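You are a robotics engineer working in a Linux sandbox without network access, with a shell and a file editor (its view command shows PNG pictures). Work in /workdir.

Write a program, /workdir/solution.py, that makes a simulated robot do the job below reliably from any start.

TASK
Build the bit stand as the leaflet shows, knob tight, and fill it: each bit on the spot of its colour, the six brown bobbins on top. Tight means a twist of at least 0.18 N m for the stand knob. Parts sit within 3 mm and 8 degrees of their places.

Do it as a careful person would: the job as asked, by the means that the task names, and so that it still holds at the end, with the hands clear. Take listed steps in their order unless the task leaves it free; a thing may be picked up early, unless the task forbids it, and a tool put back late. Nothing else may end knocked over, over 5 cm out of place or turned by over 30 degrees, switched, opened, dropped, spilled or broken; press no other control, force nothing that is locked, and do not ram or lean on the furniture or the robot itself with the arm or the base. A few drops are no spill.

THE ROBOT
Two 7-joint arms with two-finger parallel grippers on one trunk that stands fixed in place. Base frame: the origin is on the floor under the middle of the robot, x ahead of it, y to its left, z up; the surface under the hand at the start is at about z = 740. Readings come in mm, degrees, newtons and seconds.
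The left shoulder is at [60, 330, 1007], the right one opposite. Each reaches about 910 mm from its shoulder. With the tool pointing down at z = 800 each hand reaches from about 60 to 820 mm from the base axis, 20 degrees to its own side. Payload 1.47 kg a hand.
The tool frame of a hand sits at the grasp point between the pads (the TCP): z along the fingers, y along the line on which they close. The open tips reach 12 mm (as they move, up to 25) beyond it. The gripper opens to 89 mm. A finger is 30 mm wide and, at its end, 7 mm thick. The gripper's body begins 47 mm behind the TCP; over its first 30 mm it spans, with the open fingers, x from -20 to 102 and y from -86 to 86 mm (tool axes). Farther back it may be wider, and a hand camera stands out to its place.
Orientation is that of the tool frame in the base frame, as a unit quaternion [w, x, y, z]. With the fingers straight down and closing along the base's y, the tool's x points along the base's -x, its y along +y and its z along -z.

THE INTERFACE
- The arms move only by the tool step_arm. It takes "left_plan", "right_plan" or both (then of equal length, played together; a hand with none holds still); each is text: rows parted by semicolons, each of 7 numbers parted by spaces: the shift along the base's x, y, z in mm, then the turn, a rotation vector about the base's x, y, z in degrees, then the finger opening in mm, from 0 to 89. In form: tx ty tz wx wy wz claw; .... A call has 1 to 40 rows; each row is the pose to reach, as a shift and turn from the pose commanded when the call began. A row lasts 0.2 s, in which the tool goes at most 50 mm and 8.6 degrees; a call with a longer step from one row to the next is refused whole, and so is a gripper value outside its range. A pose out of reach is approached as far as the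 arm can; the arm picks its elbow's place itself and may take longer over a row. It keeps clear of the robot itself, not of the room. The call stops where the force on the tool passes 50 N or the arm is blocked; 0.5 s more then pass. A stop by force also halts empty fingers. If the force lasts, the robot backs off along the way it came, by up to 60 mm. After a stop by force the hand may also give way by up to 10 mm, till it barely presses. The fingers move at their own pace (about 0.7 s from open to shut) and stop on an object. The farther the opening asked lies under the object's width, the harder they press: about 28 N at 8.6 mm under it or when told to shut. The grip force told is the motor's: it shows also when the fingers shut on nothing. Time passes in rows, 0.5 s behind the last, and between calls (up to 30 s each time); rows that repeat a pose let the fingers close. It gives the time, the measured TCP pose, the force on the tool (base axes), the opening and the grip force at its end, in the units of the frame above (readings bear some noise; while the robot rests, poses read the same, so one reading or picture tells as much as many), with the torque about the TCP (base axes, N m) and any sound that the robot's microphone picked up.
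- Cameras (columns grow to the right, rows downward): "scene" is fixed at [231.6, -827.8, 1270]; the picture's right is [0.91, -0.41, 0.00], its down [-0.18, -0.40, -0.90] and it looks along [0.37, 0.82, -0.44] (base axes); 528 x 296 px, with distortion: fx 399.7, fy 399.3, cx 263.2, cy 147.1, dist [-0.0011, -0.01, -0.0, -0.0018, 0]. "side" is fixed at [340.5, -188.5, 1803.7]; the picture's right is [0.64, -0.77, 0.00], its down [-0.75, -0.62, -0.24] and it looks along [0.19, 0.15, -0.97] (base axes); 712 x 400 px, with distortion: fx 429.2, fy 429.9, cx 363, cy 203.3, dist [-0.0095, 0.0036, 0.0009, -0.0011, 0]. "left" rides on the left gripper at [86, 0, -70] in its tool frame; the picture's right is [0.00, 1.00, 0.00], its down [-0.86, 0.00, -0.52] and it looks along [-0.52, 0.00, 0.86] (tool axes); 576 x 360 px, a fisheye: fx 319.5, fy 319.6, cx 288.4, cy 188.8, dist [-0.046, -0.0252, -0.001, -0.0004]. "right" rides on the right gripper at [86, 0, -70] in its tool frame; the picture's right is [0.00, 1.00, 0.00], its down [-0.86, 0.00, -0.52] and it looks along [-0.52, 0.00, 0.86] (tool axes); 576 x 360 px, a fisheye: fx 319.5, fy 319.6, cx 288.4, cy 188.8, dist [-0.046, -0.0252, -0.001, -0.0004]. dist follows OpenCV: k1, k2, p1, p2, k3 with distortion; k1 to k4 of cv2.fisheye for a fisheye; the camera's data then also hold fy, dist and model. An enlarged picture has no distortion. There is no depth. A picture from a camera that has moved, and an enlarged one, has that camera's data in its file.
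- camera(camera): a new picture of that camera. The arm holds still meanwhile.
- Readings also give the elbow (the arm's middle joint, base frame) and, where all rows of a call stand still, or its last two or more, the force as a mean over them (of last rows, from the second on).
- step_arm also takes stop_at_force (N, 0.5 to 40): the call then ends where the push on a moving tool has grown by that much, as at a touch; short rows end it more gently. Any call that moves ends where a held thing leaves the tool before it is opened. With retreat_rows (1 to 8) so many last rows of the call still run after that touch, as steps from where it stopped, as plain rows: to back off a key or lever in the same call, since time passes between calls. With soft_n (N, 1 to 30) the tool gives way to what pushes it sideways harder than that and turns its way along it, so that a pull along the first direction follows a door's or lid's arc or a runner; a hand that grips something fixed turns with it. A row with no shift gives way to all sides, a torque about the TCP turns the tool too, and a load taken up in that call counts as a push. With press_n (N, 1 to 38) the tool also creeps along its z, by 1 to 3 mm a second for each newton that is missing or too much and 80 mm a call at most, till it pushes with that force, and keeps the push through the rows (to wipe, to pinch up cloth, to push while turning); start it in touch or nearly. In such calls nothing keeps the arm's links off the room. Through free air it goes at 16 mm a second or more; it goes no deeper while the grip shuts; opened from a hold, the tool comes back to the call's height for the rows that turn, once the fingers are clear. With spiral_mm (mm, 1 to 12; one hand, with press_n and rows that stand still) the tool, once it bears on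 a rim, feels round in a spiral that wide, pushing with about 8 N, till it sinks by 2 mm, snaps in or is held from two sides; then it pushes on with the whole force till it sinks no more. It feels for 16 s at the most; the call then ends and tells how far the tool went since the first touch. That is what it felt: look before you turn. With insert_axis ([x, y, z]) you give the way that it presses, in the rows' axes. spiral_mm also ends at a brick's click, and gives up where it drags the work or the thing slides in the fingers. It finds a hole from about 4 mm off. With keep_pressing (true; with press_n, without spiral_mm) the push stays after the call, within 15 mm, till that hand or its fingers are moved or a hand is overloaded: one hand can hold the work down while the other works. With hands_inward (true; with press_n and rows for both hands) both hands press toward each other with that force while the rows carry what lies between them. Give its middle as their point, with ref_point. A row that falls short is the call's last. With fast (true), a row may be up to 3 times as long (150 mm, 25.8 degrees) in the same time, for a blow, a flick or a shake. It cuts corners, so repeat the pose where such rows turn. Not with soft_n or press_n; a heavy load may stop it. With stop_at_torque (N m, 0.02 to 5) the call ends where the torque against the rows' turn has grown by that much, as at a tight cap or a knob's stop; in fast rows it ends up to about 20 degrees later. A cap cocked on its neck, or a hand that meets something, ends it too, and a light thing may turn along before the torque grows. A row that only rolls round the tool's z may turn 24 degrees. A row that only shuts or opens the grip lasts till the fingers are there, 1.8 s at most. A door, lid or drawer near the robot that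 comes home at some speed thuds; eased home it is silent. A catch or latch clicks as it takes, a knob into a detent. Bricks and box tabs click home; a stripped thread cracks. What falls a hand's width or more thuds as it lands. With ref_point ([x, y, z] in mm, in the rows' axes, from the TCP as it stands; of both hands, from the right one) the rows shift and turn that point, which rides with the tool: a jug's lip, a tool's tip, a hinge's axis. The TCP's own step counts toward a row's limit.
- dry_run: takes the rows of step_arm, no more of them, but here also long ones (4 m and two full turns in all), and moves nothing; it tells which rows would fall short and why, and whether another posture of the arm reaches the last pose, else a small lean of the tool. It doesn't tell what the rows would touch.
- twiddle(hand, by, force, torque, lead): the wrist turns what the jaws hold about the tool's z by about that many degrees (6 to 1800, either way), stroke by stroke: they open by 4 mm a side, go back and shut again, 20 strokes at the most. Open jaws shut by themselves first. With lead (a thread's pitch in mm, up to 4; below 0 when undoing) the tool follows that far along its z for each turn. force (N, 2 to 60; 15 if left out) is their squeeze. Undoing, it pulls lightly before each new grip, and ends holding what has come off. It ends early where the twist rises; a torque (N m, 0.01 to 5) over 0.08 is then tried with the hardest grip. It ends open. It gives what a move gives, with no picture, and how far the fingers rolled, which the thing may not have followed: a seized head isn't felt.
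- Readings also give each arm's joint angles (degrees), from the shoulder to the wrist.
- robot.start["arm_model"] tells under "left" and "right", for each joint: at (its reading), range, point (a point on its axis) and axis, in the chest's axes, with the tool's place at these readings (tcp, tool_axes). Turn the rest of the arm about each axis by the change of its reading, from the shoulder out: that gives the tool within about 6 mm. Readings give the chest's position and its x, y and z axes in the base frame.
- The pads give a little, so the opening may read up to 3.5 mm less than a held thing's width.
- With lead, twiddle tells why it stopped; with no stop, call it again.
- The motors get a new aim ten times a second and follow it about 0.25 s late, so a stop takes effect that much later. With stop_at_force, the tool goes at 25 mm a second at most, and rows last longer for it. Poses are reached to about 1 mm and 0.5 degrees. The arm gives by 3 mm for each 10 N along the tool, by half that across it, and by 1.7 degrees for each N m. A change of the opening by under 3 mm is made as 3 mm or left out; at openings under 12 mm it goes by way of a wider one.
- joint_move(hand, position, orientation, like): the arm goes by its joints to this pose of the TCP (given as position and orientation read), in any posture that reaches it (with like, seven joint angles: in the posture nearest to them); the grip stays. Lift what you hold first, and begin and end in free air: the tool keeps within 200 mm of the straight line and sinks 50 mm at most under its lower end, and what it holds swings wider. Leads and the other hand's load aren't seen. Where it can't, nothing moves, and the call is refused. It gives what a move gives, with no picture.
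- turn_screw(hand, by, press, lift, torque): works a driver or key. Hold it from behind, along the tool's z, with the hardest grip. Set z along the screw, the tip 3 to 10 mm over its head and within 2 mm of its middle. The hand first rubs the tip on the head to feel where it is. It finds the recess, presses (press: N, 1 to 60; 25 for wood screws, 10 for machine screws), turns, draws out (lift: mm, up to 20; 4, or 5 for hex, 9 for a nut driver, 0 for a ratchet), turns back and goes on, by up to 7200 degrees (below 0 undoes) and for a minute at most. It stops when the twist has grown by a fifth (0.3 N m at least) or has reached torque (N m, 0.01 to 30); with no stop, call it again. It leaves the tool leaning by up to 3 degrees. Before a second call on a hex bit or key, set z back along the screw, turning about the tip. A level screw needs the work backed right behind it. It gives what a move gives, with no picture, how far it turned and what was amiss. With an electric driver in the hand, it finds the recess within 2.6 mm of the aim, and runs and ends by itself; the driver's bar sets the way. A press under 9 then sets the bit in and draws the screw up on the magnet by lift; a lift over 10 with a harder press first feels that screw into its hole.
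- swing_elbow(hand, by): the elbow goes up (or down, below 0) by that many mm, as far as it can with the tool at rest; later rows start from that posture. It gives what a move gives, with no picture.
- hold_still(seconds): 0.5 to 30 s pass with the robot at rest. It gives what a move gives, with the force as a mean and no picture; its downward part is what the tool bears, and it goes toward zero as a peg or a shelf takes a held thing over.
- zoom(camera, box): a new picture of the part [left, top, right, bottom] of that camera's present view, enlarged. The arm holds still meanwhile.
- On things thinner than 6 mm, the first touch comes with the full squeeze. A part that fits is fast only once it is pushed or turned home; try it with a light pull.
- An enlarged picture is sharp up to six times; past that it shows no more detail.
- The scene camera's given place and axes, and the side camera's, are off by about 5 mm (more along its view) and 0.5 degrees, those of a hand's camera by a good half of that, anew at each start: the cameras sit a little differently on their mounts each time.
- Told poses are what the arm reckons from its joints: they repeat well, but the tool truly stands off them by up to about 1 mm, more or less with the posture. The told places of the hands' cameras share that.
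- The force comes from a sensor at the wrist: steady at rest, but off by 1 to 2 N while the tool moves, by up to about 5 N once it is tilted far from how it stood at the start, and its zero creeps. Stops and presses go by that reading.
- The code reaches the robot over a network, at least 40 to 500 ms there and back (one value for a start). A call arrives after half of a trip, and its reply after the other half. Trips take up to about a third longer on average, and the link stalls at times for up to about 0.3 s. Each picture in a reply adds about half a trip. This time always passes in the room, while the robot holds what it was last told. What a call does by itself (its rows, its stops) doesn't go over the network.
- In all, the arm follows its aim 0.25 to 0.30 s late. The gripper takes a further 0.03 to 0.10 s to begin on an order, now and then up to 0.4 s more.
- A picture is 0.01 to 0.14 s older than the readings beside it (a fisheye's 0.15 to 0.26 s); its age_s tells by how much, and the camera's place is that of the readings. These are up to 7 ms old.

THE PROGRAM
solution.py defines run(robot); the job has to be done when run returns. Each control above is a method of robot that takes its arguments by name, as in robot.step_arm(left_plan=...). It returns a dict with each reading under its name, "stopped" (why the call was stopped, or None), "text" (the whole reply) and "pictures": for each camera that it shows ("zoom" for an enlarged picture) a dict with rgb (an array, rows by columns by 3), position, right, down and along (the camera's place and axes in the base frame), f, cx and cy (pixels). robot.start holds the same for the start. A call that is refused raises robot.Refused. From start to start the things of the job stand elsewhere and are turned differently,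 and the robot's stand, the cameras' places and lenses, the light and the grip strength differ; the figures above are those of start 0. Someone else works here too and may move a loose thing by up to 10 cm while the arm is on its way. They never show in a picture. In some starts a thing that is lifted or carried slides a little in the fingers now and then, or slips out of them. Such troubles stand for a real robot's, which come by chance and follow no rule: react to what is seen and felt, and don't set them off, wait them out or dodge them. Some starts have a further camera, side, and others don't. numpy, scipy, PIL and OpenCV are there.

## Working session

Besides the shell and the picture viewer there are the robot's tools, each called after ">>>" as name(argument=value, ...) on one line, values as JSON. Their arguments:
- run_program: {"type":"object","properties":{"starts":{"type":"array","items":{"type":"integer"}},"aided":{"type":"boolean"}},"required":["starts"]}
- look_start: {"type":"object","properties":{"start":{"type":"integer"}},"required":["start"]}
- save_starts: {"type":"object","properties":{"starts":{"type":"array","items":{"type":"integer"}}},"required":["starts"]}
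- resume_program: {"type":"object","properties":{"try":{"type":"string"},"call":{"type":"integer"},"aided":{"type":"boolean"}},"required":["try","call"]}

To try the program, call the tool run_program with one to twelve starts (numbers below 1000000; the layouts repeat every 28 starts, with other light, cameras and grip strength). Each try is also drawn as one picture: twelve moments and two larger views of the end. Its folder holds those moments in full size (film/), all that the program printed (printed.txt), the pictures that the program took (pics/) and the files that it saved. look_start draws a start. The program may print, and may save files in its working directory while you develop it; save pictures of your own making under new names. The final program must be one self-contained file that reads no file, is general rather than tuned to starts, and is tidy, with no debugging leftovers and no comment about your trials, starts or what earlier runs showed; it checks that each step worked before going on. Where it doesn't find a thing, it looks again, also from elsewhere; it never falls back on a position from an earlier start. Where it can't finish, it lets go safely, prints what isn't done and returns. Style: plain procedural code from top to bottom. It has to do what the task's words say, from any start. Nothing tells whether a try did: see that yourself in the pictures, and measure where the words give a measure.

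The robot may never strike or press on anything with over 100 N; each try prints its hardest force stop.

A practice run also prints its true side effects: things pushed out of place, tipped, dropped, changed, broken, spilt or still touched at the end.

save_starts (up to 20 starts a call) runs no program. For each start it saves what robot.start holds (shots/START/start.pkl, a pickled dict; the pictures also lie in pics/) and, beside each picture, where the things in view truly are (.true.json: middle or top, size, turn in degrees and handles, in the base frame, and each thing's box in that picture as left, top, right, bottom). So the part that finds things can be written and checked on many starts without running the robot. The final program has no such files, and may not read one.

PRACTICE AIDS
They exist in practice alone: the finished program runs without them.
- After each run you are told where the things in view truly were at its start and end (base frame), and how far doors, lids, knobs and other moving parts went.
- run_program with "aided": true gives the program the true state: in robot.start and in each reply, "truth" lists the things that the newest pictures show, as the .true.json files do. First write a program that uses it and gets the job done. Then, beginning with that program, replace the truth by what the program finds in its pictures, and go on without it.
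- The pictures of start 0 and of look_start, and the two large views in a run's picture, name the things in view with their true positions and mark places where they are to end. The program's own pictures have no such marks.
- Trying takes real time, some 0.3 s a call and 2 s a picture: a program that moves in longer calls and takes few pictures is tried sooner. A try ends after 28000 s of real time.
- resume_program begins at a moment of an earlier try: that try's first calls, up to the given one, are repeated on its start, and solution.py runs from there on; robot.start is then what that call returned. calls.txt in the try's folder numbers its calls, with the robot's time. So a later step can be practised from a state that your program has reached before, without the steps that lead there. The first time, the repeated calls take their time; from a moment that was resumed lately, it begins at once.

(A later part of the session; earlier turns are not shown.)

```bash
cd /workdir; cat src/e_scene.py
```

```text
# ---------------------------------------------------------------- finding the mat, the racks, the leaflet and the base

CELL = 1.5  # of the map of the table
MAP = grid(310 + CELL * np.arange(400), -600 + CELL * np.arange(800), [0])[:, :, 0]
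OVERHEAD = Record(eye=1e4 * UP, axes=np.diag([1.0, -1, -1]), f=1e4, centre=np.array([500, 500]), clear=np.ones((1000, 1000)))


def chroma(colour):
    return colour[..., [0, 2]] - colour[..., [1]]


def tint(view, colour):
    return chroma(colour) - rig.wood[view.hand]


def colours_at(views, points):
    """The tints seen at these points, from all views that show them."""
    return np.vstack([tint(view, sample(view.image, project(view, points[None])))[0, inside(view, project(view, points))]
                      for view in views])


def edge_field(image, blur):
    """Per pixel, the direction across the edge there as a complex number of twice its angle, of size 0 to 1."""
    slope = (cv2.Sobel(image, -1, 1, 0) + 1j * cv2.Sobel(image, -1, 0, 1)) / 8
    field = np.sum(slope ** 2, -1) / (np.sum(np.abs(slope) ** 2, -1) + 0.025 ** 2)
    return cv2.GaussianBlur(np.dstack([field.real, field.imag]).astype(np.float32), (0, 0), blur)


def table_map(views, z, measure):
    """The mean over the views of a measure of their pictures, laid flat on the map at this height."""
    total, count = 0, 1e-6
    for view in views:
        pixels = project(view, MAP + z * UP)
        shown = inside(view, pixels, 8)[..., None]
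        total, count = total + shown * measure(view, sample(cv2.blur(view.image, (3, 3)), pixels)), count + shown
    return total / count


def match_flat(views, shape, z, angles, allowed=True):
    """The place and turn at which the shape, seen from above at this height, lies best on edges."""
    field = np.fft.fft2(table_map(views, z, lambda view, image: edge_field(image, 1.2)) @ [1, 1j])
    points, normals = outline(OVERHEAD, shape, np.zeros(3), np.eye(3))
    across = normals @ [1j, -1]
    best = (-1, None, None)
    for angle in angles:
        cells = np.rint(points @ spin(angle).T / CELL).astype(int)
        pattern = np.zeros(field.shape, np.complex64)
        np.add.at(pattern, (cells[:, 0], cells[:, 1]), (across * np.exp(-1j * np.radians(angle))) ** 2 / len(points))
        score = np.fft.ifft2(field * np.fft.fft2(pattern).conj()).real * allowed
        if score.max() > best[0]:
            best = (score.max(), MAP[np.unravel_index(score.argmax(), score.shape)] + z * UP, spin(angle))
    return best[1:]


def showing(views, points):
    return [view for view in views if inside(view, project(view, np.atleast_2d(points))).any()]


def showing_whole(views, point, radius):
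    return [view for view in views if inside(view, project(view, point + ring(radius, 0, count=12))).all()]


def find_base(views, z, leeway):
    """Finds the base by its rim and spots, with its top near this height; their colours tell how it is turned."""
    p, R = match_flat(views, BASE_SHAPE[:10] + [(ring(BASE_RADIUS, -1, count=90), 0)], z, range(0, 36, 2))
    views = showing(views, p + BASE_SOCKETS)
    p, R, _ = fit(views, BASE_SHAPE, p, R, freedom((2, 2, leeway), (0, 0, 1.5)))
    seen = [colours_at(views, p + R @ foot + ring(11, 0)) for foot in BASE_SOCKETS] if views else [[]]
    if min(map(len, seen)) == 0:
        raise Setback("the base is not in sight")
    seen = np.array([np.median(tints, 0) for tints in seen])
    R = R @ spin(36 * np.argmin([length(np.roll(seen, -k, 0) - [TINTS[colour] for colour in SPOTS]).sum() for k in range(10)]))
    screens = [body for job in world.jobs if job.done for body in bodies(out_of(p, R, job))]
    p, R, score = fit(views, BASE_SHAPE, p, R, freedom((0.5, 0.5, 0), (0, 0, 0.5)), screens, scales=(1, 0.3))
    if score < 0.35:
        raise Setback("the base is not in sight")
    world.base = Record(p=p, R=R)


def find_slab(views, size, posts, z, angles):
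    shape = [(slab(size, 0), 0)]
    p, R = match_flat(views, shape, z, angles)
    p, R, _ = fit(views, shape + sockets_shape(posts), p, R, freedom((1.5, 1.5, 0), (0, 0, angles[1] - angles[0])))
    return Record(p=p, R=R, size=size, posts=posts)


def find_leaflet(views):
    """The leaflet's foot is where the table beyond the mat turns paper white."""
    paper = table_map(views, world.table, lambda view, image: 1.0 * (tint(view, image) @ [-1, 1] > 0.17)[..., None])[..., 0] > 0.5
    beyond = (MAP - world.mat.p) @ world.mat.R[:, 0] > MAT_SIZE[0] / 2 + 4
    patch = cv2.morphologyEx((paper & beyond).astype(np.uint8), cv2.MORPH_OPEN, np.ones((5, 5)))
    _, labels, sizes, _ = cv2.connectedComponentsWithStats(patch)
    world.leaflet = None
    if len(sizes) > 1:
        patch = labels == 1 + np.argmax(sizes[1:, cv2.CC_STAT_AREA])
        columns = np.flatnonzero(patch.any(0))
        foot = MAP[patch.argmax(0)[columns], columns]
        foot = foot[foot[:, 0] < np.median(foot[:, 0]) + 15]
        along = np.median((foot[len(foot) // 2:] - foot[:(len(foot) + 1) // 2]), 0)
        p, R = at_height(np.median(foot, 0), world.table), spin(azimuth(along) - 90) @ turn([0, LEAFLET_LEAN - 90, 0])
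        p, R, _ = fit(views, [(slab(LEAFLET_SIZE, 0) + [LEAFLET_SIZE[0] / 2, 0, 0], 0)], p, R, freedom((2, 6, 0), (0, 0, 0.5)))
        world.leaflet = Record(p=p, R=R)


def find_furnishings(views):
    mat_top = world.base.p[2] - BASE_THICKNESS
    world.table = mat_top - MAT_THICKNESS
    world.mat = find_slab(views, MAT_SIZE, np.empty((0, 3)), mat_top, np.arange(-10, 10.1, 0.5))
    near = azimuth(world.mat.R[:, 0]) + np.arange(-12, 12.1, 1.5)
    world.racks = [find_slab(views, size, posts, mat_top + RACK_THICKNESS, near) for size, posts in RACKS]
    find_leaflet(views)


def ground(points):
    """The height of the table, mat, rack or base under each point."""
    height = np.full(np.shape(points)[:-1], world.table)
    for top in [world.mat] + world.racks:
        height = np.where((np.abs((points - top.p) @ top.R[:, :2]) < np.array(top.size) / 2).all(-1), top.p[2], height)
    return np.where(length(flat(points - world.base.p)) < BASE_RADIUS, world.base.p[2], height)


def behind_leaflet(points):
    if world.leaflet is None:
        return np.zeros(np.shape(points)[:-1], bool)
    local = (flat(points) - flat(world.leaflet.p)) @ world.leaflet.R
    return (local[..., 0] > 5) & (np.abs(local[..., 1]) < LEAFLET_SIZE[1] / 2 + 40)


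# ---------------------------------------------------------------- finding the loose parts

AXES = np.vstack([UP * np.cos(np.radians(tilt)) + ring(np.sin(np.radians(tilt)), 0, count=count) for tilt, count in
                  ((0, 1), (15, 12), (35, 24), (55, 45), (76, 72), (90, 72), (110, 72), (130, 45), (155, 18), (180, 1))])


def depth_below(kind, axis):
    """How far the part reaches below its waist when its axis points this way."""
    z, radius = np.vstack(PROFILES[kind]).T
    rise = np.asarray(axis)[..., 2:]
    return np.max(radius * np.sqrt(np.maximum(1 - rise ** 2, 0)) - z * rise, -1)


def girth(kind):
    return 2 * PROFILES[kind][-1][:, 1].max()


def along_ray(view, pixel, z):
    ray = np.append((pixel - view.centre) / view.f, 1) @ view.axes
    return view.eye + np.multiply.outer((z - view.eye[2]) / ray[2], ray)


def bodies(part):
    return [placed(part, points) for points, _ in SHAPES[part.kind]]


def likeness(view, kind, colours):
    """How well (0 to 1) colours of this view suit a kind of part."""
    spread = 0.15 if kind in SEATS else 0.08 + 0.1 * length(np.subtract(TINTS[kind], TINTS["grey"]))
    darkest, lightest = SHADES.get(kind, (-1.2, 0.7))
    light = colours.mean(-1) - view.level
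    return np.exp(-0.5 * (length(tint(view, colours) - TINTS[kind]) / spread) ** 4) * (light > darkest) * (light < lightest)


def sheen(middle, one_side, other_side):
    """How much (0 to 1) the middle looks like a steel shank between its sides."""
    brighter = np.maximum(middle[..., 2] - np.maximum(one_side[..., 2], other_side[..., 2]), 0)
    unlike = np.sqrt(np.maximum(np.sum((middle - one_side) * (middle - other_side), -1), 0))
    return np.maximum(brighter / (brighter + 0.08), 0.6 * unlike / (unlike + 0.15))


def peaks(values, size, least):
    rows, columns = np.nonzero((values == cv2.dilate(values, np.ones((size, size)))) & (values > least))
    return np.c_[columns, rows]


def hints(view):
    """Kinds and pixels of possible parts: patches of their colour, and the ends of bright thin lines."""
    scale = length(along_ray(view, view.centre, world.table + 15) - view.eye) / view.f
    small = cv2.resize(view.image, None, fx=scale, fy=scale, interpolation=cv2.INTER_AREA)
    likes = {kind: likeness(view, kind, small).astype(np.float32) for kind in TINTS}
    found = []
    for kind, like in likes.items():
        core = 8 if kind in SEATS else 3
        like = cv2.morphologyEx(like, cv2.MORPH_CLOSE, np.ones((1, 1) if kind == "grey" else (8, 8)))
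        patch = cv2.GaussianBlur(like, (0, 0), core) - cv2.GaussianBlur(like, (0, 0), 3 * core + 3)
        found += [(kind, pixel) for pixel in peaks(patch, 11, 0.4)]
    ways = heading(np.arange(0, 180, 6))[:, :2]
    lines = []
    for x, y in ways:
        sides = [cv2.warpAffine(small, np.array([[1, 0, k * y], [0, 1, -k * x]]), small.shape[1::-1], borderMode=cv2.BORDER_REPLICATE) for k in (-3, 3)]
        stroke = cv2.line(np.zeros((27, 27), np.float32), (round(13 - 12 * x), round(13 - 12 * y)), (round(13 + 12 * x), round(13 + 12 * y)), 1)
        lines.append(cv2.filter2D(sheen(small, *sides), -1, stroke / stroke.sum()))
    lines = np.array(lines)
    for column, row in peaks(lines.max(0), 13, 0.45):
        for side in (-1, 1):
            path = [column, row] + side * np.outer(np.arange(17, 25), ways[lines[:, row, column].argmax()])
            shares = {kind: sample(likes[kind], path[None]).mean() for kind in HEADS}
            found += [(kind, path.mean(0)) for kind, share in shares.items() if share > 0.5]
    return [(kind, (pixel + 0.5) / scale - 0.5) for kind, pixel in found]


def shank_sheen(view, kind, waists, axes):
    """For rows of poses of a bit, the mean sheen along its shank; a neutral 0.3 where that is out of sight."""
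    heights = np.r_[-8, -4, np.linspace(3, HEADS[kind][0][0] - 2, 10)] - WAIST[kind]
    line = waists[:, None] + heights[:, None] * axes[:, None]
    across = np.cross(axes, unit(view.eye - waists))
    pixels = [project(view, line + k * unit(across)[:, None]) for k in (0, -3, 3)]
    facing = np.sum(axes * unit(view.eye - waists), 1, keepdims=True)
    bare = (heights[-1] + 2 - heights) * length(across)[:, None] > facing * girth(kind) / 2
    marks = np.where(bare & inside(view, pixels[0]), sheen(*(sample(view.image, row) for row in pixels)), 0.3)
    return marks[:, 2:].mean(1) * (1 - 0.7 * marks[:, :2].min(1) ** 2)


def credit(view, kind, waists, axes):
    """For rows of poses, how well (0 to 1) the view bears them out: the part's colour just inside its rim, another outside."""
    z, radius = np.vstack(PROFILES[kind][kind in HEADS:]).T
    sight = frame(waists - view.eye)
    around = (sight @ ring(1, 0, count=16).T).transpose(0, 2, 1)
    rise = np.sum(around * axes[:, None], -1, keepdims=True)
    k = np.argmax(z * rise + radius * np.sqrt(np.maximum(1 - rise ** 2, 0)), -1)[..., None]
    rim = z[k] * axes[:, None] + radius[k] * unit(around - rise * axes[:, None])
    rim, around = (np.hstack([v, (v + np.roll(v, 1, 1)) / 2]) for v in (rim, around))
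    pixels = [project(view, waists[:, None] + rim + step * around) for step in (-1.6, 1.6)]
    within, without = (sample(view.image, row) for row in pixels)
    contrast = length(within - without)
    marks = (0.15 + 0.85 * likeness(view, kind, within)) * contrast / (contrast + 0.15) * (1 - 0.5 * likeness(view, kind, without) * (kind != "grey"))
    head = np.where(inside(view, pixels[1]), marks, 0.25).mean(1)
    return np.sqrt(head * (0.15 + 0.85 * shank_sheen(view, kind, waists, axes))) if kind in HEADS else head


def best_poses(views, kind, pixel):
    """Tries the ways in which a part near this pixel of the first view could rest; the likeliest one (of a knob: either way round)."""
    floor = ground(along_ray(views[0], pixel, world.table + 15))
    slant = np.abs(AXES[:, 2])
    odds = np.where((slant < (0.22 if kind in SEATS else 0.4)) | (slant == 1), 1, 0.8)
    waists, axes = along_ray(views[0], pixel, floor + depth_below(kind, AXES)), AXES
    for final in (False, True):
        score = np.mean([credit(view, kind, waists, axes) for view in views], 0) * odds
        if not final:
            chosen = np.r_[np.argsort(-score)[:10], 0, -1]
            shifts = np.vstack([0 * UP, ring(0.09 * girth(kind), 0, count=8), ring(0.2 * girth(kind), 0, count=14)])
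            waists, axes, odds = (waists[chosen, None] + shifts).reshape(-1, 3), *(np.repeat(v[chosen], len(shifts), 0) for v in (axes, odds))
    best = [np.argmax(score * (side * axes @ axes[score.argmax()] > 0)) for side in ((1, -1) if kind == "knob" else (1,))]
    return [Record(kind=kind, p=waists[i], R=frame(axes[i]), score=score[i]) for i in best]


def across_sight(view, part, shift, tilt, depth=0):
    """A part's freedom to shift across the line of sight, to tilt, and to shift along that line."""
    return np.vstack([freedom((shift, shift, depth), axes=frame(part.p - view.eye)),
                      freedom(turns=(tilt, tilt, tilt * (part.kind == "tier")), axes=part.R)])


def refit(views, part, ways, screens=(), shape=None):
    """The part's pose from these views, near the given one."""
    facing = unit(np.mean([view.eye for view in views], 0) - part.p) @ part.R[:, 2]
    faces = [(height, radius) for side, height, radius in FACES.get(part.kind, []) if side * facing > 0.4]
    rings = [(ring(radius, height - WAIST[part.kind]), 4 + i) for i, (height, radius) in enumerate(faces)]
    p, R, score = fit(views, (shape or SHAPES[part.kind]) + rings, part.p, part.R, ways, screens)
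    return Record(kind=part.kind, p=p, R=R, score=score)


def same_place(one, another):
    """Whether two guesses claim the same head or the same shank."""
    middles = [placed(part, PROFILES[part.kind][0][:, 0].mean() * UP) for part in (one, another)]
    reach = 0.35 * (girth(one.kind) + girth(another.kind))
    return length(flat(one.p - another.p)) < reach or (
        length(flat(middles[0] - middles[1])) < 14 and abs(np.cross(one.R[:, 2], another.R[:, 2])[2]) < 0.15
        and abs(np.cross(one.R[:, 2], middles[0] - middles[1])[2]) < 3 and one.R[:, 2] @ another.R[:, 2] < 0)


def find_tier(views):
    """The tier is found by the rim of its disc, anywhere off the base."""
    z = world.table + 18
    p, _ = match_flat(views, [(ring(45, 0, count=90), 0)], z, [0], length(flat(MAP - world.base.p)) > 110)
    views = showing(views, p)
    views = [view for view in views if view.hand == views[0].hand]
    if not views:
        return []
    guesses = [Record(kind="tier", p=p + (WAIST["tier"] - 11) * UP, R=spin(angle)) for angle in range(0, 60, 12)]
    tier = max((refit(views, guess, across_sight(views[0], guess, 4, 5, 3)) for guess in guesses), key=lambda guess: guess.score)
    tier = refit(views, tier, across_sight(views[0], tier, 3, 4, 2))
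    return [changed(tier, score=tier.score + 0.15)]


def detect(views, kinds):
    """The parts of these kinds that the views show, the surest first."""
    guesses = []
    for view in views:
        for kind, pixel in hints(view):
            point = along_ray(view, pixel, world.table + 15)
            if kind in kinds and inside(view, pixel, 8) and not behind_leaflet(point):
                seeing = [view] + [v for v in showing_whole(views, point, 18) if v is not view and v.hand == view.hand]
                guesses += [(guess, seeing) for guess in best_poses(seeing, kind, pixel)]
    parts = find_tier(views) if "tier" in kinds and views else []
    for guess, seeing in sorted(guesses, key=lambda entry: -entry[0].score):
        if guess.score > 0.3 and not any(same_place(part, guess) and part.score > 0.65 and part.kind in HEADS for part in parts):
            part = refit(seeing, guess, across_sight(seeing[0], guess, 1.5, 6, 4 * (len(seeing) > 1)))
            part.score = np.sqrt(part.score * np.mean([credit(v, part.kind, part.p[None], part.R[None, :, 2]) for v in seeing]))
            parts.append(part)
    parts.sort(key=lambda part: -part.score)
    return [part for i, part in enumerate(parts) if part.score > 0.45 and not any(same_place(part, surer) for surer in parts[:i])]
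```

```bash
cd /workdir; cat src/f_survey.py src/i_job.py
```

```text
# ---------------------------------------------------------------- looking around

SURVEY = [(x, y) for xs, y in (((510, 730), -350), ((730, 510), -120), ((510, 730), 110), ((730, 510), 340)) for x in xs]
OUTSKIRTS = [(400, -500), (620, -540), (380, -260), (380, -40), (380, 200), (400, 440), (620, 520)]


def peer(hand, target, span, aside=0.0, back=0.0):
    """A picture of the target from above, or from as near to that as the arm gets."""
    outward = unit(flat(target - shoulder(hand)))
    eye = at_height(target, 1085) + aside * np.cross(UP, outward) - back * outward
    choices = sorted(grid([0, 50, -50, 100, -100, 160, 230], [0, 60, -60, 120, -120]).reshape(-1, 2), key=length)
    p, R = map(np.array, zip(*[camera_pose(eye - retreat * outward, target, spin(roll) @ outward) for retreat, roll in choices]))
    p[:, 2] = np.maximum(p[:, 2], CRUISE)
    for i in np.flatnonzero(postures(hand, p, R)[1] > 12)[:1]:
        travel(hand, p[i], R[i])
        return look(hand, target, span)
    raise Setback("a place is out of sight")


def hand_for_view(point):
    """The hand that holds something; else the one on the side of this point, opened wide."""
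    if rig.grip:
        return rig.grip.hand
    return open_wide("left" if point[1] > -10 else "right")


def open_wide(hand):
    if rig.claw[hand] < 80:
        rise(hand)
        set_claw(hand, 89)
    return hand


def overview(places, shift=(0, 0)):
    views = []
    for place in places:
        target = at_height(np.r_[np.add(place, shift), 0], TABLE + 10)
        try:
            views.append(peer(hand_for_view(target), target, 285))
        except Setback as setback:
            print("skipping a view:", setback)
    return views


def stereo(target, span):
    hand = hand_for_view(target)
    return [peer(hand, target, span, aside + world.chance.normal(0, 25 * world.doubt), 25) for aside in (-70, 70)]


def calibrate_on_fingers(hand):
    """Finds how the camera sits from its pictures of the fingers; gives (view, points on the fingers, their pixels)."""
    peer(hand, np.array([520, 0.7 * shoulder(hand)[1], TABLE]), 100)
    marks = []
    for width in (24, 60):
        set_claw(hand, width)
        view = look(hand, placed(Record(p=pose(hand)[0], R=pose(hand)[1]), 8 * UP), width + 45)
        view.clear[:] = 1
        shape, p, R = finger_shape(opening(hand)), view.tcp, view.tool
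        if not marks:
            p, R, _ = fit([view], shape, p, R, freedom((4, 4, 4), axes=R))
        p, R, score = fit([view], shape, p, R, freedom((1, 1, 1), (0.4, 0.4, 0.4), R))
        if score < 0.25:
            raise Setback(f"the {hand} camera does not show its fingers")
        points = grid([-15, 15], [-width / 2, width / 2], [-10, 22]).reshape(-1, 3)
        marks.append((view, view.tcp + points @ view.tool.T, project(view, p + points @ R.T)))
        if len(marks) == 1:
            rig.offset[hand] = np.r_[(view.eye - p) @ R - CAMERA_AT, turn_between(CAMERA_AXES, R.T @ view.axes.T)]
    return marks


def calibrate_on_base(hand, finger_marks):
    """Refines how the camera sits with pictures of the base at three rolls of the wrist, and learns the wood's colour."""
    base, marks = world.base, []
    R = frame(0.4 * unit(flat(base.p - shoulder(hand))) - UP, UP)
    open_wide(hand)
    for roll in (0, 110, -110):
        travel(hand, base.p - 225 * R[:, 2], R @ spin(roll))
        view = look(hand, base.p, 180)
        seen, turned, score = fit([view], BASE_SHAPE, base.p, base.R, freedom((2.5, 2.5, 2.5), (0.3, 0.3, 0.7)))
        if score < 0.4:
            raise Setback("the base is not where it was")
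        marks.append((view, project(view, seen + BASE_SOCKETS @ turned.T)))

    def misses(x):
        sockets = base.p + x[6:9] + BASE_SOCKETS @ (base.R @ spin(x[9])).T
        return np.concatenate([(project(mounted(view, x[:6]), sockets) - pixels).ravel() for view, pixels in marks]
                              + [0.5 * (project(mounted(view, x[:6]), points) - pixels).ravel() for view, points, pixels in finger_marks])
    solution = least_squares(misses, np.r_[rig.offset[hand], np.zeros(4)])
    if np.sqrt(np.mean(solution.fun ** 2)) > 1.5:
        raise Setback(f"the {hand} camera's pictures do not agree")
    rig.offset[hand] = solution.x[:6]
    rig.wood[hand] = rig.wood[hand] + np.median(colours_at([mounted(view) for view, _ in marks], base.p + ring(35, 0)), 0)
    return base.p[2] + solution.x[8]


def get_bearings():
    """Calibrates both hand cameras and maps the table."""
    finger_marks = {hand: calibrate_on_fingers(hand) for hand in HANDS}
    views = overview(SURVEY, world.chance.normal(0, 40 * world.doubt, 2))
    find_base(views, TABLE + MAT_THICKNESS + BASE_THICKNESS, 3)
    top = np.mean([calibrate_on_base(hand, finger_marks[hand]) for hand in reversed(HANDS)])
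    views = [mounted(view) for view in views]
    find_base(views, top, 0.3)
    find_furnishings(views)
    take_stock(views)


def job_of(kind):
    return next(job for job in world.jobs if job.kind == kind)


def seat_of(job):
    """The job's part as it is to sit on the stand, with its pose in the frame of the robot."""
    return out_of(world.base.p, world.base.R, job)


def fitted():
    return [seat_of(job) for job in world.jobs if job.done]


def turn_tier(R):
    """Notes how the tier is turned on the base; the bobbins' seats turn with it."""
    change = spin(wrap(azimuth(R[:, 0]) - azimuth(seat_of(job_of("tier")).R[:, 0]), 60))
    for job in world.jobs:
        if job.kind in ("tier", "brown"):
            job.p, job.R = change @ job.p, change @ job.R


def find_stand():
    """Finds the base anew around its last place, or else anywhere on the table."""
    top = world.base.p[2]
    try:
        views = stereo(world.base.p, 320)
        find_base(views, top, 0)
    except Setback:
        views = overview(SURVEY, world.chance.normal(0, 30, 2))
        find_base(views, top, 0)
    if job_of("tier").done:
        above_it = [body for part in fitted() if part.step > job_of("tier").step for body in bodies(part)]
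        tier = refit(views, seat_of(job_of("tier")), freedom((0.5, 0.5, 0.5), (0, 0, 10)), above_it)
        if tier.score > 0.45:
            turn_tier(tier.R)
    world.stand_known = True


def take_stock(views):
    """Replaces what was known of the loose parts in these views by what they show."""
    wanted = {job.kind for job in world.jobs if not job.done}
    seen = [part for part in detect(views, wanted) if not any(same_place(part, done) for done in fitted() if done.kind == part.kind)]
    for part in seen:
        floor = np.vstack(bodies(part))
        gap = np.min(floor[:, 2] - ground(floor))
        part.p = part.p - UP * gap * (gap < 2.5)
        part.score -= 0.04 * sum(kind == part.kind and length(flat(part.p - p)) < 10 for kind, p in world.misses)
    unseen = [part for part in world.parts if not showing_whole(views, part.p, 25) and not any(same_place(part, new) for new in seen)]
    world.parts = sorted(seen + unseen, key=lambda part: -part.score)
    return sorted(seen, key=lambda part: -part.score)


def loose_parts():
    """The surest guesses, as many of each kind as are neither fitted nor held."""
    left = [job.kind for job in world.jobs if not job.done]
    counts = {kind: left.count(kind) - bool(rig.grip and rig.grip.kind == kind) for kind in left}
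    return [part for kind, count in counts.items() for part in [part for part in world.parts if part.kind == kind][:count]]


def forget(part):
    world.parts = [known for known in world.parts if known is not part]


def locate(kind):
    """Finds a loose part of this kind and measures its pose; searches ever wider if it is not where it was."""
    searches = [(SURVEY, 40), (OUTSKIRTS, 20)]
    for _ in range(12):
        guesses = [part for part in loose_parts() if part.kind == kind and (part.score > 0.55 or len(searches) < 2)]
        if guesses and (world.last_seen is None or length(flat(guesses[0].p - world.last_seen)) < 50):
            guess, world.last_seen = guesses[0], None
            seen = take_stock(stereo(guess.p - 10 * flat(guess.R[:, 2]), 150))
            seen = [part for part in seen if part.kind == kind and part.score > 0.55 and length(flat(part.p - guess.p)) < 40]
            if seen:
                return seen[0]
            forget(guess)
            if guess.score > 0.58:
                world.last_seen = guess.p
        elif world.last_seen is not None:
            take_stock(stereo(at_height(world.last_seen, world.table), 290))
            world.last_seen = None
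        elif searches:
            places, scatter = searches.pop(0)
            take_stock(overview(places, world.chance.normal(0, scatter, 2)))
    raise Setback(f"no loose {kind} part is in sight")


# ---------------------------------------------------------------- the job

def list_jobs():
    """The leaflet's parts with their steps, each with its pose in the base's own frame."""
    jobs = [Record(kind=colour, name=colour + " bit", step=i // 5, p=BASE_SOCKETS[SPOTS.index(colour)] + 0.3 * UP)
            for i, colour in enumerate(LOWER_BITS)]
    jobs += [Record(kind=kind, name=kind, step=2 + i, p=height * UP) for i, (kind, height) in enumerate(SEATS.items())]
    jobs += [Record(kind="brown", name="brown bobbin", step=5, p=foot + (SEATS["tier"] + 0.3) * UP) for foot in TIER_SOCKETS]
    return [changed(job, p=job.p + WAIST[job.kind] * UP, R=np.eye(3), placed=False, tight=False, done=False, rounds=0, setbacks=0)
            for job in jobs]


def make_room(part):
    """Frees a hemmed-in part: lays a loose neighbour aside, or else shoves the part itself."""
    own = placed(part, np.vstack(SKINS[part.kind]))[::5]
    gaps = [(length(placed(near, np.vstack(SKINS[near.kind]))[::5, None] - own).min(), near) for near in loose_parts() if near is not part]
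    for gap, near in sorted(gaps, key=lambda entry: entry[0]):
        grasp = gap < 15 and plan_shifting(near, resting_places(near, HANDS))
        if grasp:
            seen = hover_over(near, *grasp)
            forget(near)
            pick(seen, *grasp[:2])
            put_down(HANDS)
            world.last_seen = None
            return
    stroke = plan_shove(part)
    if not stroke:
        raise Setback(f"the {part.kind} part is hemmed in")
    shove(part, *stroke)


def work_on(job):
    """One round of a job: its part is fitted, or driven home, or laid out so that it can be gripped for fitting."""
    part = inspect(job) if job.placed else None
    if accept(job, part, seat_of(job)):
        return
    job.placed = bool(part)
    part = part or locate(job.kind)
    for _ in range(3):
        hands, fitting = plan_fitting(part, job)
        if job.placed and not fitting:
            raise Setback(f"the {job.name} cannot be gripped in its place")
        grasp = fitting or plan_shifting(part, resting_places(part, hands))
        if not grasp:
            return make_room(part)
        world.last_seen = part.p
        world.misses.append((part.kind, part.p))
        seen = hover_over(part, *grasp)
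        as_planned = length(seen.p - part.p) < 3.5 and abs(seen.R[:, 2] @ part.R[:, 2]) > np.cos(np.radians(8))
        part.p, part.R = seen.p, seen.R
        if as_planned:
            break
    if job.placed:
        return press_home(job, part, *grasp[:2])
    pick(part, *grasp[:2])
    forget(part)
    world.misses.pop()
    if fitting:
        fit_part(job)
    else:
        put_down(hands)


def attempt(action, *arguments, times=3):
    """Repeats an action till it works, each time a little differently; tells whether it did."""
    for _ in range(times):
        try:
            action(*arguments)
            return True
        except Setback as setback:
            print(setback)
            world.doubt = min(world.doubt + 0.5, 1.5)
    return False


def do_step(jobs):
    """Does the jobs of one step; one that keeps failing waits for the others. Tells whether all got done."""
    last = None
    while True:
        waiting = [job for job in jobs if not job.done and job.rounds < 14]
        if not waiting:
            return all(job.done for job in jobs)
        job = min(waiting, key=lambda job: (job.setbacks // 3, -seat_of(job).p[0] * (job.kind == "brown")))
        if job is not last:
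            world.last_seen, last = None, job
        job.rounds += 1
        world.doubt = min(0.3 * job.setbacks, 1.5)
        try:
            if not world.stand_known:
                find_stand()
            work_on(job)
        except Setback as setback:
            print(f"{job.name}: {setback}")
            job.setbacks += 1
            world.stand_known &= not isinstance(setback, Surprise)
            attempt(let_go)


def run(robot):
    connect(robot)
    world.jobs, world.parts, world.misses, world.snags = list_jobs(), [], [], []
    world.doubt, world.chance, world.stand_known = 0.0, np.random.default_rng(0), True
    if attempt(get_bearings, times=5):
        for step in sorted({job.step for job in world.jobs}):
            if not do_step([job for job in world.jobs if job.step == step]):
                break
    for hand in HANDS:
        attempt(park, hand)
    for job in world.jobs:
        if not job.done:
            print("not done:", job.name)
```

```bash
cd /workdir; cat src/g_plan.py
```

```text
# ---------------------------------------------------------------- what the hand must keep clear of

FINGER_BOXES = np.array([  # from and to along the tool's x, y (outward from the pad) and z
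    [-16, 16, 0, 7, -15.5, 25], [-8, 8, 7, 14, -15.5, 17], [-15, 15, 2, 18, -47, -15], [-8, 8, 2, 31, -47, -18], [-9, 9, 2, 52, -60, -34]])
BODY_BOXES = np.array([
    [-26, 26, 0, 54, -80, -45], [-41, 41, 0, 58, -290, -78], [-56, -30, 0, 16, -120, -77], [73, 118, 0, 18, -106, -58], [38, 93, 0, 18, -125, -85]])
FINGER_GAP = 2.5  # on each side of a part while the hand is open
STAND_OFF = 130.0  # from which the hand comes in to hold the base


def skin(profile, centre=(0, 0), spacing=4.0):
    """Points all over the flank of a turned body."""
    heights, radii = np.transpose(profile)
    levels = np.linspace(heights[0], heights[-1], int(np.ptp(heights) / spacing) + 2)
    return np.vstack([ring(r, z, centre, int(2 * np.pi * r / spacing) + 2) for z, r in zip(levels, np.interp(levels, heights, radii))])


def posts_skin(feet):
    return np.vstack([skin([(foot[2] + 6, 4.9), (foot[2] + SOCKET_HEIGHT, 4.9)], foot, 6.5) for foot in feet])


def slab_rim(size, spacing):
    points = grid(*(np.linspace(-side / 2, side / 2, int(side / spacing)) for side in size), [0]).reshape(-1, 3)
    return points[(np.abs(points[:, :2]) >= np.array(size) / 2).any(1)]


SKINS = {kind: [skin(profile) for profile in profiles] for kind, profiles in PROFILES.items()}
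SKINS["tier"][0] = np.vstack([ring(45, -46, count=50), ring(45, -35, count=70), posts_skin(TIER_SOCKETS - 46 * UP)])
BASE_SKIN = np.vstack([ring(BASE_RADIUS, -1, count=140), posts_skin(BASE_SOCKETS), skin([(0, 4), (ROD_HEIGHT, 4)])])
LEAFLET_SKIN = grid(np.r_[0:40:8, 40:298:16], np.linspace(-210, 210, 43), [3]).reshape(-1, 3)


def obstacles(without=None):
    """Points on everything near the table. Beyond the mat's ends there may be clutter, except right around the part left out."""
    clutter = placed(world.mat, grid(np.arange(-260, 200, 18), np.r_[-560:-400:18, 416:580:18], [20, 42]).reshape(-1, 3))
    points = [clutter if without is None else clutter[length(flat(clutter - without.p)) > 60]]
    points += [placed(world.base, BASE_SKIN), placed(world.mat, slab_rim(MAT_SIZE, 8))]
    points += [placed(rack, np.vstack([slab_rim(rack.size, 5), posts_skin(rack.posts)])) for rack in world.racks]
    points += [snag + ring(20, 0) for snag in world.snags]
    points += [placed(part, np.vstack(SKINS[part.kind])) for part in fitted() + loose_parts() if part is not without]
    if world.leaflet:
        points.append(placed(world.leaflet, LEAFLET_SKIN))
    return np.vstack(points)


def hand_boxes(width):
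    """The hand as boxes on one side of its middle, with the fingers anywhere from open to shut on this width."""
    fingers = FINGER_BOXES + np.array([0, 0, width / 2, width / 2 + FINGER_GAP, 0, 0])
    return np.vstack([fingers, BODY_BOXES]).reshape(-1, 3, 2)


def ground_gap(p, R, width):
    """For rows of tool poses, how far the hand stays above the ground."""
    boxes = hand_boxes(width)
    tips = [(side * (12 + 4 * np.sin(a)), y, 21 + 4 * np.cos(a)) for side in (-1, 1) for y in boxes[0, 1] for a in (0, 0.52, 1.05, 1.57)]
    points = np.vstack([tips] + [grid(*box).reshape(-1, 3) for box in boxes[1:]])
    points = np.vstack([points, points * [1, -1, 1]])
    points = p[:, None] + points @ R.transpose(0, 2, 1)
    gaps = points[..., 2] - world.base.p[2]
    low = gaps < 5
    gaps[low] = points[low, 2] - ground(points[low])
    return gaps.min(1)


def air_merit(p, R, width, points):
    """For rows of tool poses, 0 to 3 by how far the hand stays from these points as it comes down; minus infinity if it grazes one."""
    gaps = np.full(len(p), 6.0)
    for box in hand_boxes(width):
        corners = p[:, None] + grid(box[0], [-box[1, 1], box[1, 1]], box[2]).reshape(-1, 3) @ R.transpose(0, 2, 1)
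        near = points[(points > corners.min((0, 1)) - 6).all(1) & (points < corners.max((0, 1)) + [6, 6, 40]).all(1)]
        rows = np.flatnonzero(gaps > 0)
        local = ((near - p[rows, None]) @ R[rows]).astype(np.float32)
        for lift in (0, 11, 22, 35):
            x, y, z = np.moveaxis(local - lift * R[rows, None, 2].astype(np.float32), 2, 0)
            squares = sum(np.maximum(np.abs(v - np.float32(ends.mean())) - np.float32(np.ptp(ends) / 2), 0) ** 2
                          for v, ends in zip((x, np.abs(y), z), box))
            gaps[rows] = np.minimum(gaps[rows], np.sqrt(squares.min(1, initial=36)))
    return np.where(gaps > 0.6, 3 * np.sqrt(gaps / 6), -np.inf)


def reach_merit(hand, p, R):
    """For rows of tool poses, 0 to 2 by how freely the arm gets there from cruising height; minus infinity where it cannot."""
    if len(p) == 0:
        return np.zeros(0)
    joints, spare = postures(hand, np.vstack([p, above(hand, p, R)]), np.vstack([R, R]))
    spare = spare.reshape(2, -1).min(0)
    smooth = np.abs(joints[:len(p)] - joints[len(p):]).max(1) < 75
    bent = np.minimum(np.abs(joints[:len(p), 5]), 15) / 15  # a straight wrist makes small moves unsteady
    return np.where((spare > 8) & smooth, np.minimum(spare, 25) / 25 + bent, -np.inf)


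def pose_merit(hand, p, R, width, points, fall):
    """For rows of tool poses, how well the open hand fits there, if need be this much higher; minus infinity where it does not."""
    lift = np.maximum(1 - ground_gap(p, R, width), 0)
    p = p + np.outer(lift, UP)
    merit = np.where((R[:, 2, 2] < -0.35) & (lift <= fall), 0, -np.inf)
    rows = np.flatnonzero(merit == 0)
    merit[rows] = reach_merit(hand, p[rows], R[rows])
    for rows in np.array_split(np.flatnonzero(merit >= 0), np.sum(merit >= 0) // 60 + 1):
        if len(rows):
            merit[rows] += air_merit(p[rows], R[rows], width, points)
    return merit - lift / 3, p


# ---------------------------------------------------------------- choosing grips and places
# A grip is the pose of a part in the tool's frame. At a lean of 0 the tool points down the part's axis;
# at a lean above 0 the part's lower end points to the camera's side.

FITTING_LEANS = {"spacer": (25, 30, 35), "tier": (0, 10, 20), "knob": (0,)} | {colour: (20, 25, 30, 35) for colour in HEADS}
CARRYING_LEANS = np.arange(-165, 181, 15)
PAD_SPOTS = grid([-13, -11, -9, -6, 0, 6, 9, 11, 13], [0], [22, 21, 20, 18.5, 17, 14]).reshape(-1, 3)
ROLLS = np.r_[0:360:15, -7.5, 7.5, -22.5, 22.5, 172.5, 187.5, 157.5, 202.5]


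def grip_of(kind, lean, spot=(-11, 0, 18.5), station=0.0):
    """The grip in which the pads' spot bears on the part this far above its waist."""
    R = turn([0, 180 + lean, 0])
    return Record(kind=kind, p=spot - station * R[:, 2], R=R, lean=lean, station=station, width=2 * SHANK if station else girth(kind))


def tool_poses(p, R, grip):
    """The tool poses that hold the gripped part at rows of poses."""
    R = R @ grip.R.T
    return p - R @ grip.p, R


def grasps(hand, part, leans, stations=(0.0,), spots=PAD_SPOTS):
    """The ways to pick the part up, as (merit, grip, tool position, tool rotation); the best one for each lean and station."""
    ends = (1, -1) if part.kind == "spacer" else (1,)
    rolls = np.vstack([frame(end * part.R[:, 2], [1e-3, 2e-4, -1]) @ spin(ROLLS) for end in ends])
    others, found = obstacles(without=part), []
    for station in stations:
        own = SKINS[part.kind][1 if station else 0] if station or part.kind == "tier" else np.empty((0, 3))
        points = np.vstack([others, placed(part, own)])
        grips, R = zip(*[(grip, roll @ grip.R.T) for grip in (grip_of(part.kind, lean, 17 * UP, station) for lean in leans) for roll in rolls])
        R, touch = np.array(R), part.p + station * part.R[:, 2]
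        reach = np.where((R[:, 2, 2] < -0.4) & (np.abs(R[:, 2, 1]) < 0.55), 0, -np.inf)
        reach[reach == 0] = reach_merit(hand, touch - R[reach == 0] @ (17 * UP), R[reach == 0])
        for lean in leans:
            rows = [i for i, grip in enumerate(grips) if grip.lean == lean and reach[i] >= 0]
            i, k = grid(rows, range(len(spots))).reshape(-1, 2).astype(int).T
            p = touch - np.einsum("nij,nj->ni", R[i], spots[k])
            overlap = np.minimum(np.array([15, 23.5]) - np.abs(spots[k][:, ::2]), 9)
            merit = reach[i] - np.sum(6 / overlap, 1) - 2 * np.abs(R[i, 2, 1]) - 1.5 * (station != 0) + world.chance.normal(0, world.doubt, len(i))
            rows = np.flatnonzero(ground_gap(p, R[i], grips[0].width) > 0.6)
            if len(rows):
                merit = merit[rows] + air_merit(p[rows], R[i[rows]], grips[0].width, points)
                best = rows[merit.argmax()]
                if merit.max() > -np.inf:
                    found.append((merit.max(), grip_of(part.kind, lean, spots[k[best]], station), p[best], R[i[best]]))
    return found


def best_fitting(hand, job, grip, without=None):
    """The best way to hold the gripped part in its place on the stand, as (merit, tool position, tool rotation)."""
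    seat = seat_of(job)
    angles = np.arange(0, 360, 5)
    p, R = tool_poses(seat.p, seat.R @ spin(angles), grip)
    points = obstacles(without)
    merit, p = pose_merit(hand, p, R, grip.width, points, 10)
    if job.kind == "tier":
        merit += 2 * (angles % 60 == 0)
    if job.kind in HEADS:
        mouth = seat.p + (SOCKET_HEIGHT - WAIST[job.kind]) * UP
        high = points[points[:, 2] > mouth[2] + 5] - mouth
        sight = unit(p + R @ CAMERA_AT - mouth)
        misses = np.sqrt(np.maximum(length(high) ** 2 - np.maximum(sight @ high.T, 0) ** 2, 0)).min(1, initial=8)
        merit += 3 * (misses / 8 - 1)
    return merit.max(), p[merit.argmax()], R[merit.argmax()]


def free_spots(part):
    """Some roomy spots on and before the mat, the best first, with their merits; those near the part count for more."""
    points = obstacles(without=part)
    spots = placed(world.mat, grid(np.arange(-235, 126, 30), np.arange(-270, 271, 30), [0]).reshape(-1, 3))
    room = np.array([length(flat(points - spot)).min() for spot in spots]) - (part.kind == "tier") * 30
    free = (room > 42) & (ground(spots) < world.mat.p[2] + 1)
    spots, merit = spots[free], np.minimum(room[free], 60) / 30 - length(flat(spots[free] - part.p)) / 300
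    chosen = []
    for i in np.argsort(-merit):
        if len(chosen) < 8 and all(length(spots[i] - spots[k]) > 70 for k in chosen):
            chosen.append(i)
    if not chosen:
        raise Setback("there is no free place to put a part down")
    return spots[chosen], merit[chosen]


def resting_places(part, hands):
    """Free places and poses in which the part is easy to pick up anew with one of these hands, as rows of (merit, p, R)."""
    points, (spots, merit) = obstacles(without=part), free_spots(part)
    angles = np.arange(0, 360, 20)
    attitudes = [(frame(heading(angles), UP), 30, 0)] * (part.kind != "tier")
    attitudes += [(spin(angles), FITTING_LEANS[part.kind][0], 3)] * (part.kind in SEATS)
    places = []
    for R, lean, bonus in attitudes:
        i, k = grid(range(len(spots)), range(len(R))).reshape(-1, 2).astype(int).T
        p = at_height(spots[i], (ground(spots[i]) + depth_below(part.kind, R[k, :, 2]))[:, None])
        grip = grip_of(part.kind, lean)
        ease = np.max([pose_merit(hand, *tool_poses(p, R[k] @ spin(180), grip), grip.width, points, 2)[0] for hand in hands], 0)
        if bonus:
            ease = np.repeat(ease.reshape(-1, len(R)).max(1), len(R))
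        total = merit[i] + ease + bonus
        places += [(total[n], p[n], R[k[n]] @ spin(roll)) for n in np.argsort(-total)[:40] if total[n] > -np.inf for roll in (0, 180)]
    if not places:
        raise Setback("there is no free place to put a part down")
    return tuple(map(np.array, zip(*places)))


def best_resting(hand, places, grip, without=None):
    """The best way to put the gripped part down, as (merit, tool position, tool rotation)."""
    grip = changed(grip, R=frame(grip.R[:, 2], np.cross([0, 1, 0], grip.R[:, 2])))
    p, R = tool_poses(places[1], places[2], grip)
    merit, p = pose_merit(hand, p, R, grip.width, obstacles(without), 15)
    merit += places[0]
    return merit.max(), p[merit.argmax()], R[merit.argmax()]


def best_of(choices):
    """Of choices that begin with their merit, the rest of the best feasible one, or None."""
    best = max(choices, key=lambda choice: choice[0], default=[-np.inf])
    return best[1:] if best[0] > -np.inf else None


def plan_fitting(part, job):
    """The hands that can fit the part, and the best grasp that serves for that as it lies, if any."""
    hands, choices = set(), []
    for hand in HANDS:
        merits = {lean: best_fitting(hand, job, grip_of(part.kind, lean, (-9 * (lean > 0), 0, 17)), part)[0] for lean in FITTING_LEANS[part.kind]}
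        leans = [lean for lean, merit in merits.items() if merit > -np.inf]
        if leans:
            hands.add((max(merits.values()), hand))
            spots = PAD_SPOTS[PAD_SPOTS[:, 0] < -5] if part.kind == "spacer" else PAD_SPOTS  # the rod must pass behind the hand
            choices += [(merit + best_fitting(hand, job, grip, part)[0], hand, grip, p, R)
                        for merit, grip, p, R in grasps(hand, part, leans, spots=spots)]
    if not hands:
        raise Setback(f"no hand can reach the place of the {job.name}")
    return [hand for merit, hand in hands if merit > max(hands)[0] - 1.5], best_of(choices)


def plan_shifting(part, places):
    """The best grasp with which the part can be put down in one of these places, if any; by a bit's shank if its head is hemmed in."""
    rated = []
    for stations in ([0], [-12, -19, -27])[:1 + (part.kind in HEADS)]:
        choices = [(merit, hand, *rest) for hand in HANDS for merit, *rest in grasps(hand, part, CARRYING_LEANS, stations)]
        choices.sort(key=lambda choice: -choice[0])
        for merit, hand, grip, p, R in choices[:20]:
            ease = best_resting(hand, places, grip, part)[0]
            if ease > -np.inf:
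                rated.append((merit + ease, hand, grip, p, R))
            if len(rated) >= 8 and part.kind in HEADS:
                break
        if rated and choices[0][0] > -1:
            break
    return best_of(rated)


def shut_hand_at(points, R):
    """For rows of tool rotations, the tool positions that put the lowest place of the shut fingers on these points."""
    tips = np.vstack([points for points, _ in finger_shape(0)]) @ R.transpose(0, 2, 1)
    lowest = tips[..., 2:] < tips[..., 2:].min(1, keepdims=True) + 0.5
    return points - np.sum(tips * lowest, 1) / lowest.sum(1)


def plan_steadying(hand):
    """The tool pose from which the shut fingers can press on the rim of the base, clear of the other hand as it turns the knob."""
    angle, lean, roll = grid(np.arange(18, 360, 36), [45, 53, 60], [0, 90, 180, 270]).reshape(-1, 3).T
    outward = heading(angle) @ world.base.R.T
    R = frame(-outward * np.tan(np.radians(lean))[:, None] - UP, UP) @ spin(roll)
    p = shut_hand_at(world.base.p + (BASE_RADIUS - 8) * outward + 6 * UP, R)
    swept = pose(other(hand))[0] + skin([(-35, 45), (15, 50), (20, 85), (40, 85), (45, 130), (130, 130), (300, 90)], spacing=12)
    merit = pose_merit(hand, p, R, 0, np.vstack([obstacles(), swept]), 0)[0] + reach_merit(hand, p - STAND_OFF * R[:, :, 2], R)
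    merit += 5 * outward @ unit([-0.3, side_of(hand), 0])
    if merit.max() == -np.inf:
        raise Setback("the base cannot be held")
    return p[merit.argmax()], R[merit.argmax()]


def plan_shove(part):
    """A stroke of the shut fingers that pushes a hemmed-in part to where it has more room, as (hand, start, rotation, stroke)."""
    others, own = obstacles(without=part), placed(part, np.vstack(SKINS[part.kind]))
    near = others[(length(flat(others - part.p)) < 120) & (others[:, 2] > own[:, 2].min() + 3)]
    near = np.vstack([near, part.p + 1000 * UP + [200, 0, 0]])
    choices = []
    for way in heading(np.arange(0, 360, 15)):
        room = [length(flat(near[:, None] - own[::5] - k * way)).min() for k in (0, 6, 15, 30)]
        if min(room[1:]) < min(room[0], 2) - 0.5:
            continue
        lean, roll = grid([-15, 0, 15, 30], [0, 90, 180, 270]).reshape(-1, 2).T
        R = frame(np.outer(np.tan(np.radians(lean)), way) - UP, way) @ spin(roll)
        head = placed(part, SKINS[part.kind][-1])
        behind = part.p + (((head - part.p) @ way).min() - 4 - np.where(roll % 180, 12, 18))[:, None] * way
        p = shut_hand_at(at_height(behind, own[:, 2].min() + 2.5), R)
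        for hand in HANDS:
            start, raised = pose_merit(hand, p, R, 0, np.vstack([others, own]), 4)
            merit = start + np.min([pose_merit(hand, raised + k * way, R, 0, others, 0)[0] for k in (12, 24, 36)], 0)
            i = merit.argmax()
            choices.append((merit[i] + min(room[-1], 20) / 3 + world.chance.normal(0, world.doubt), hand, raised[i], R[i], 36 * way))
    return best_of(choices)
```

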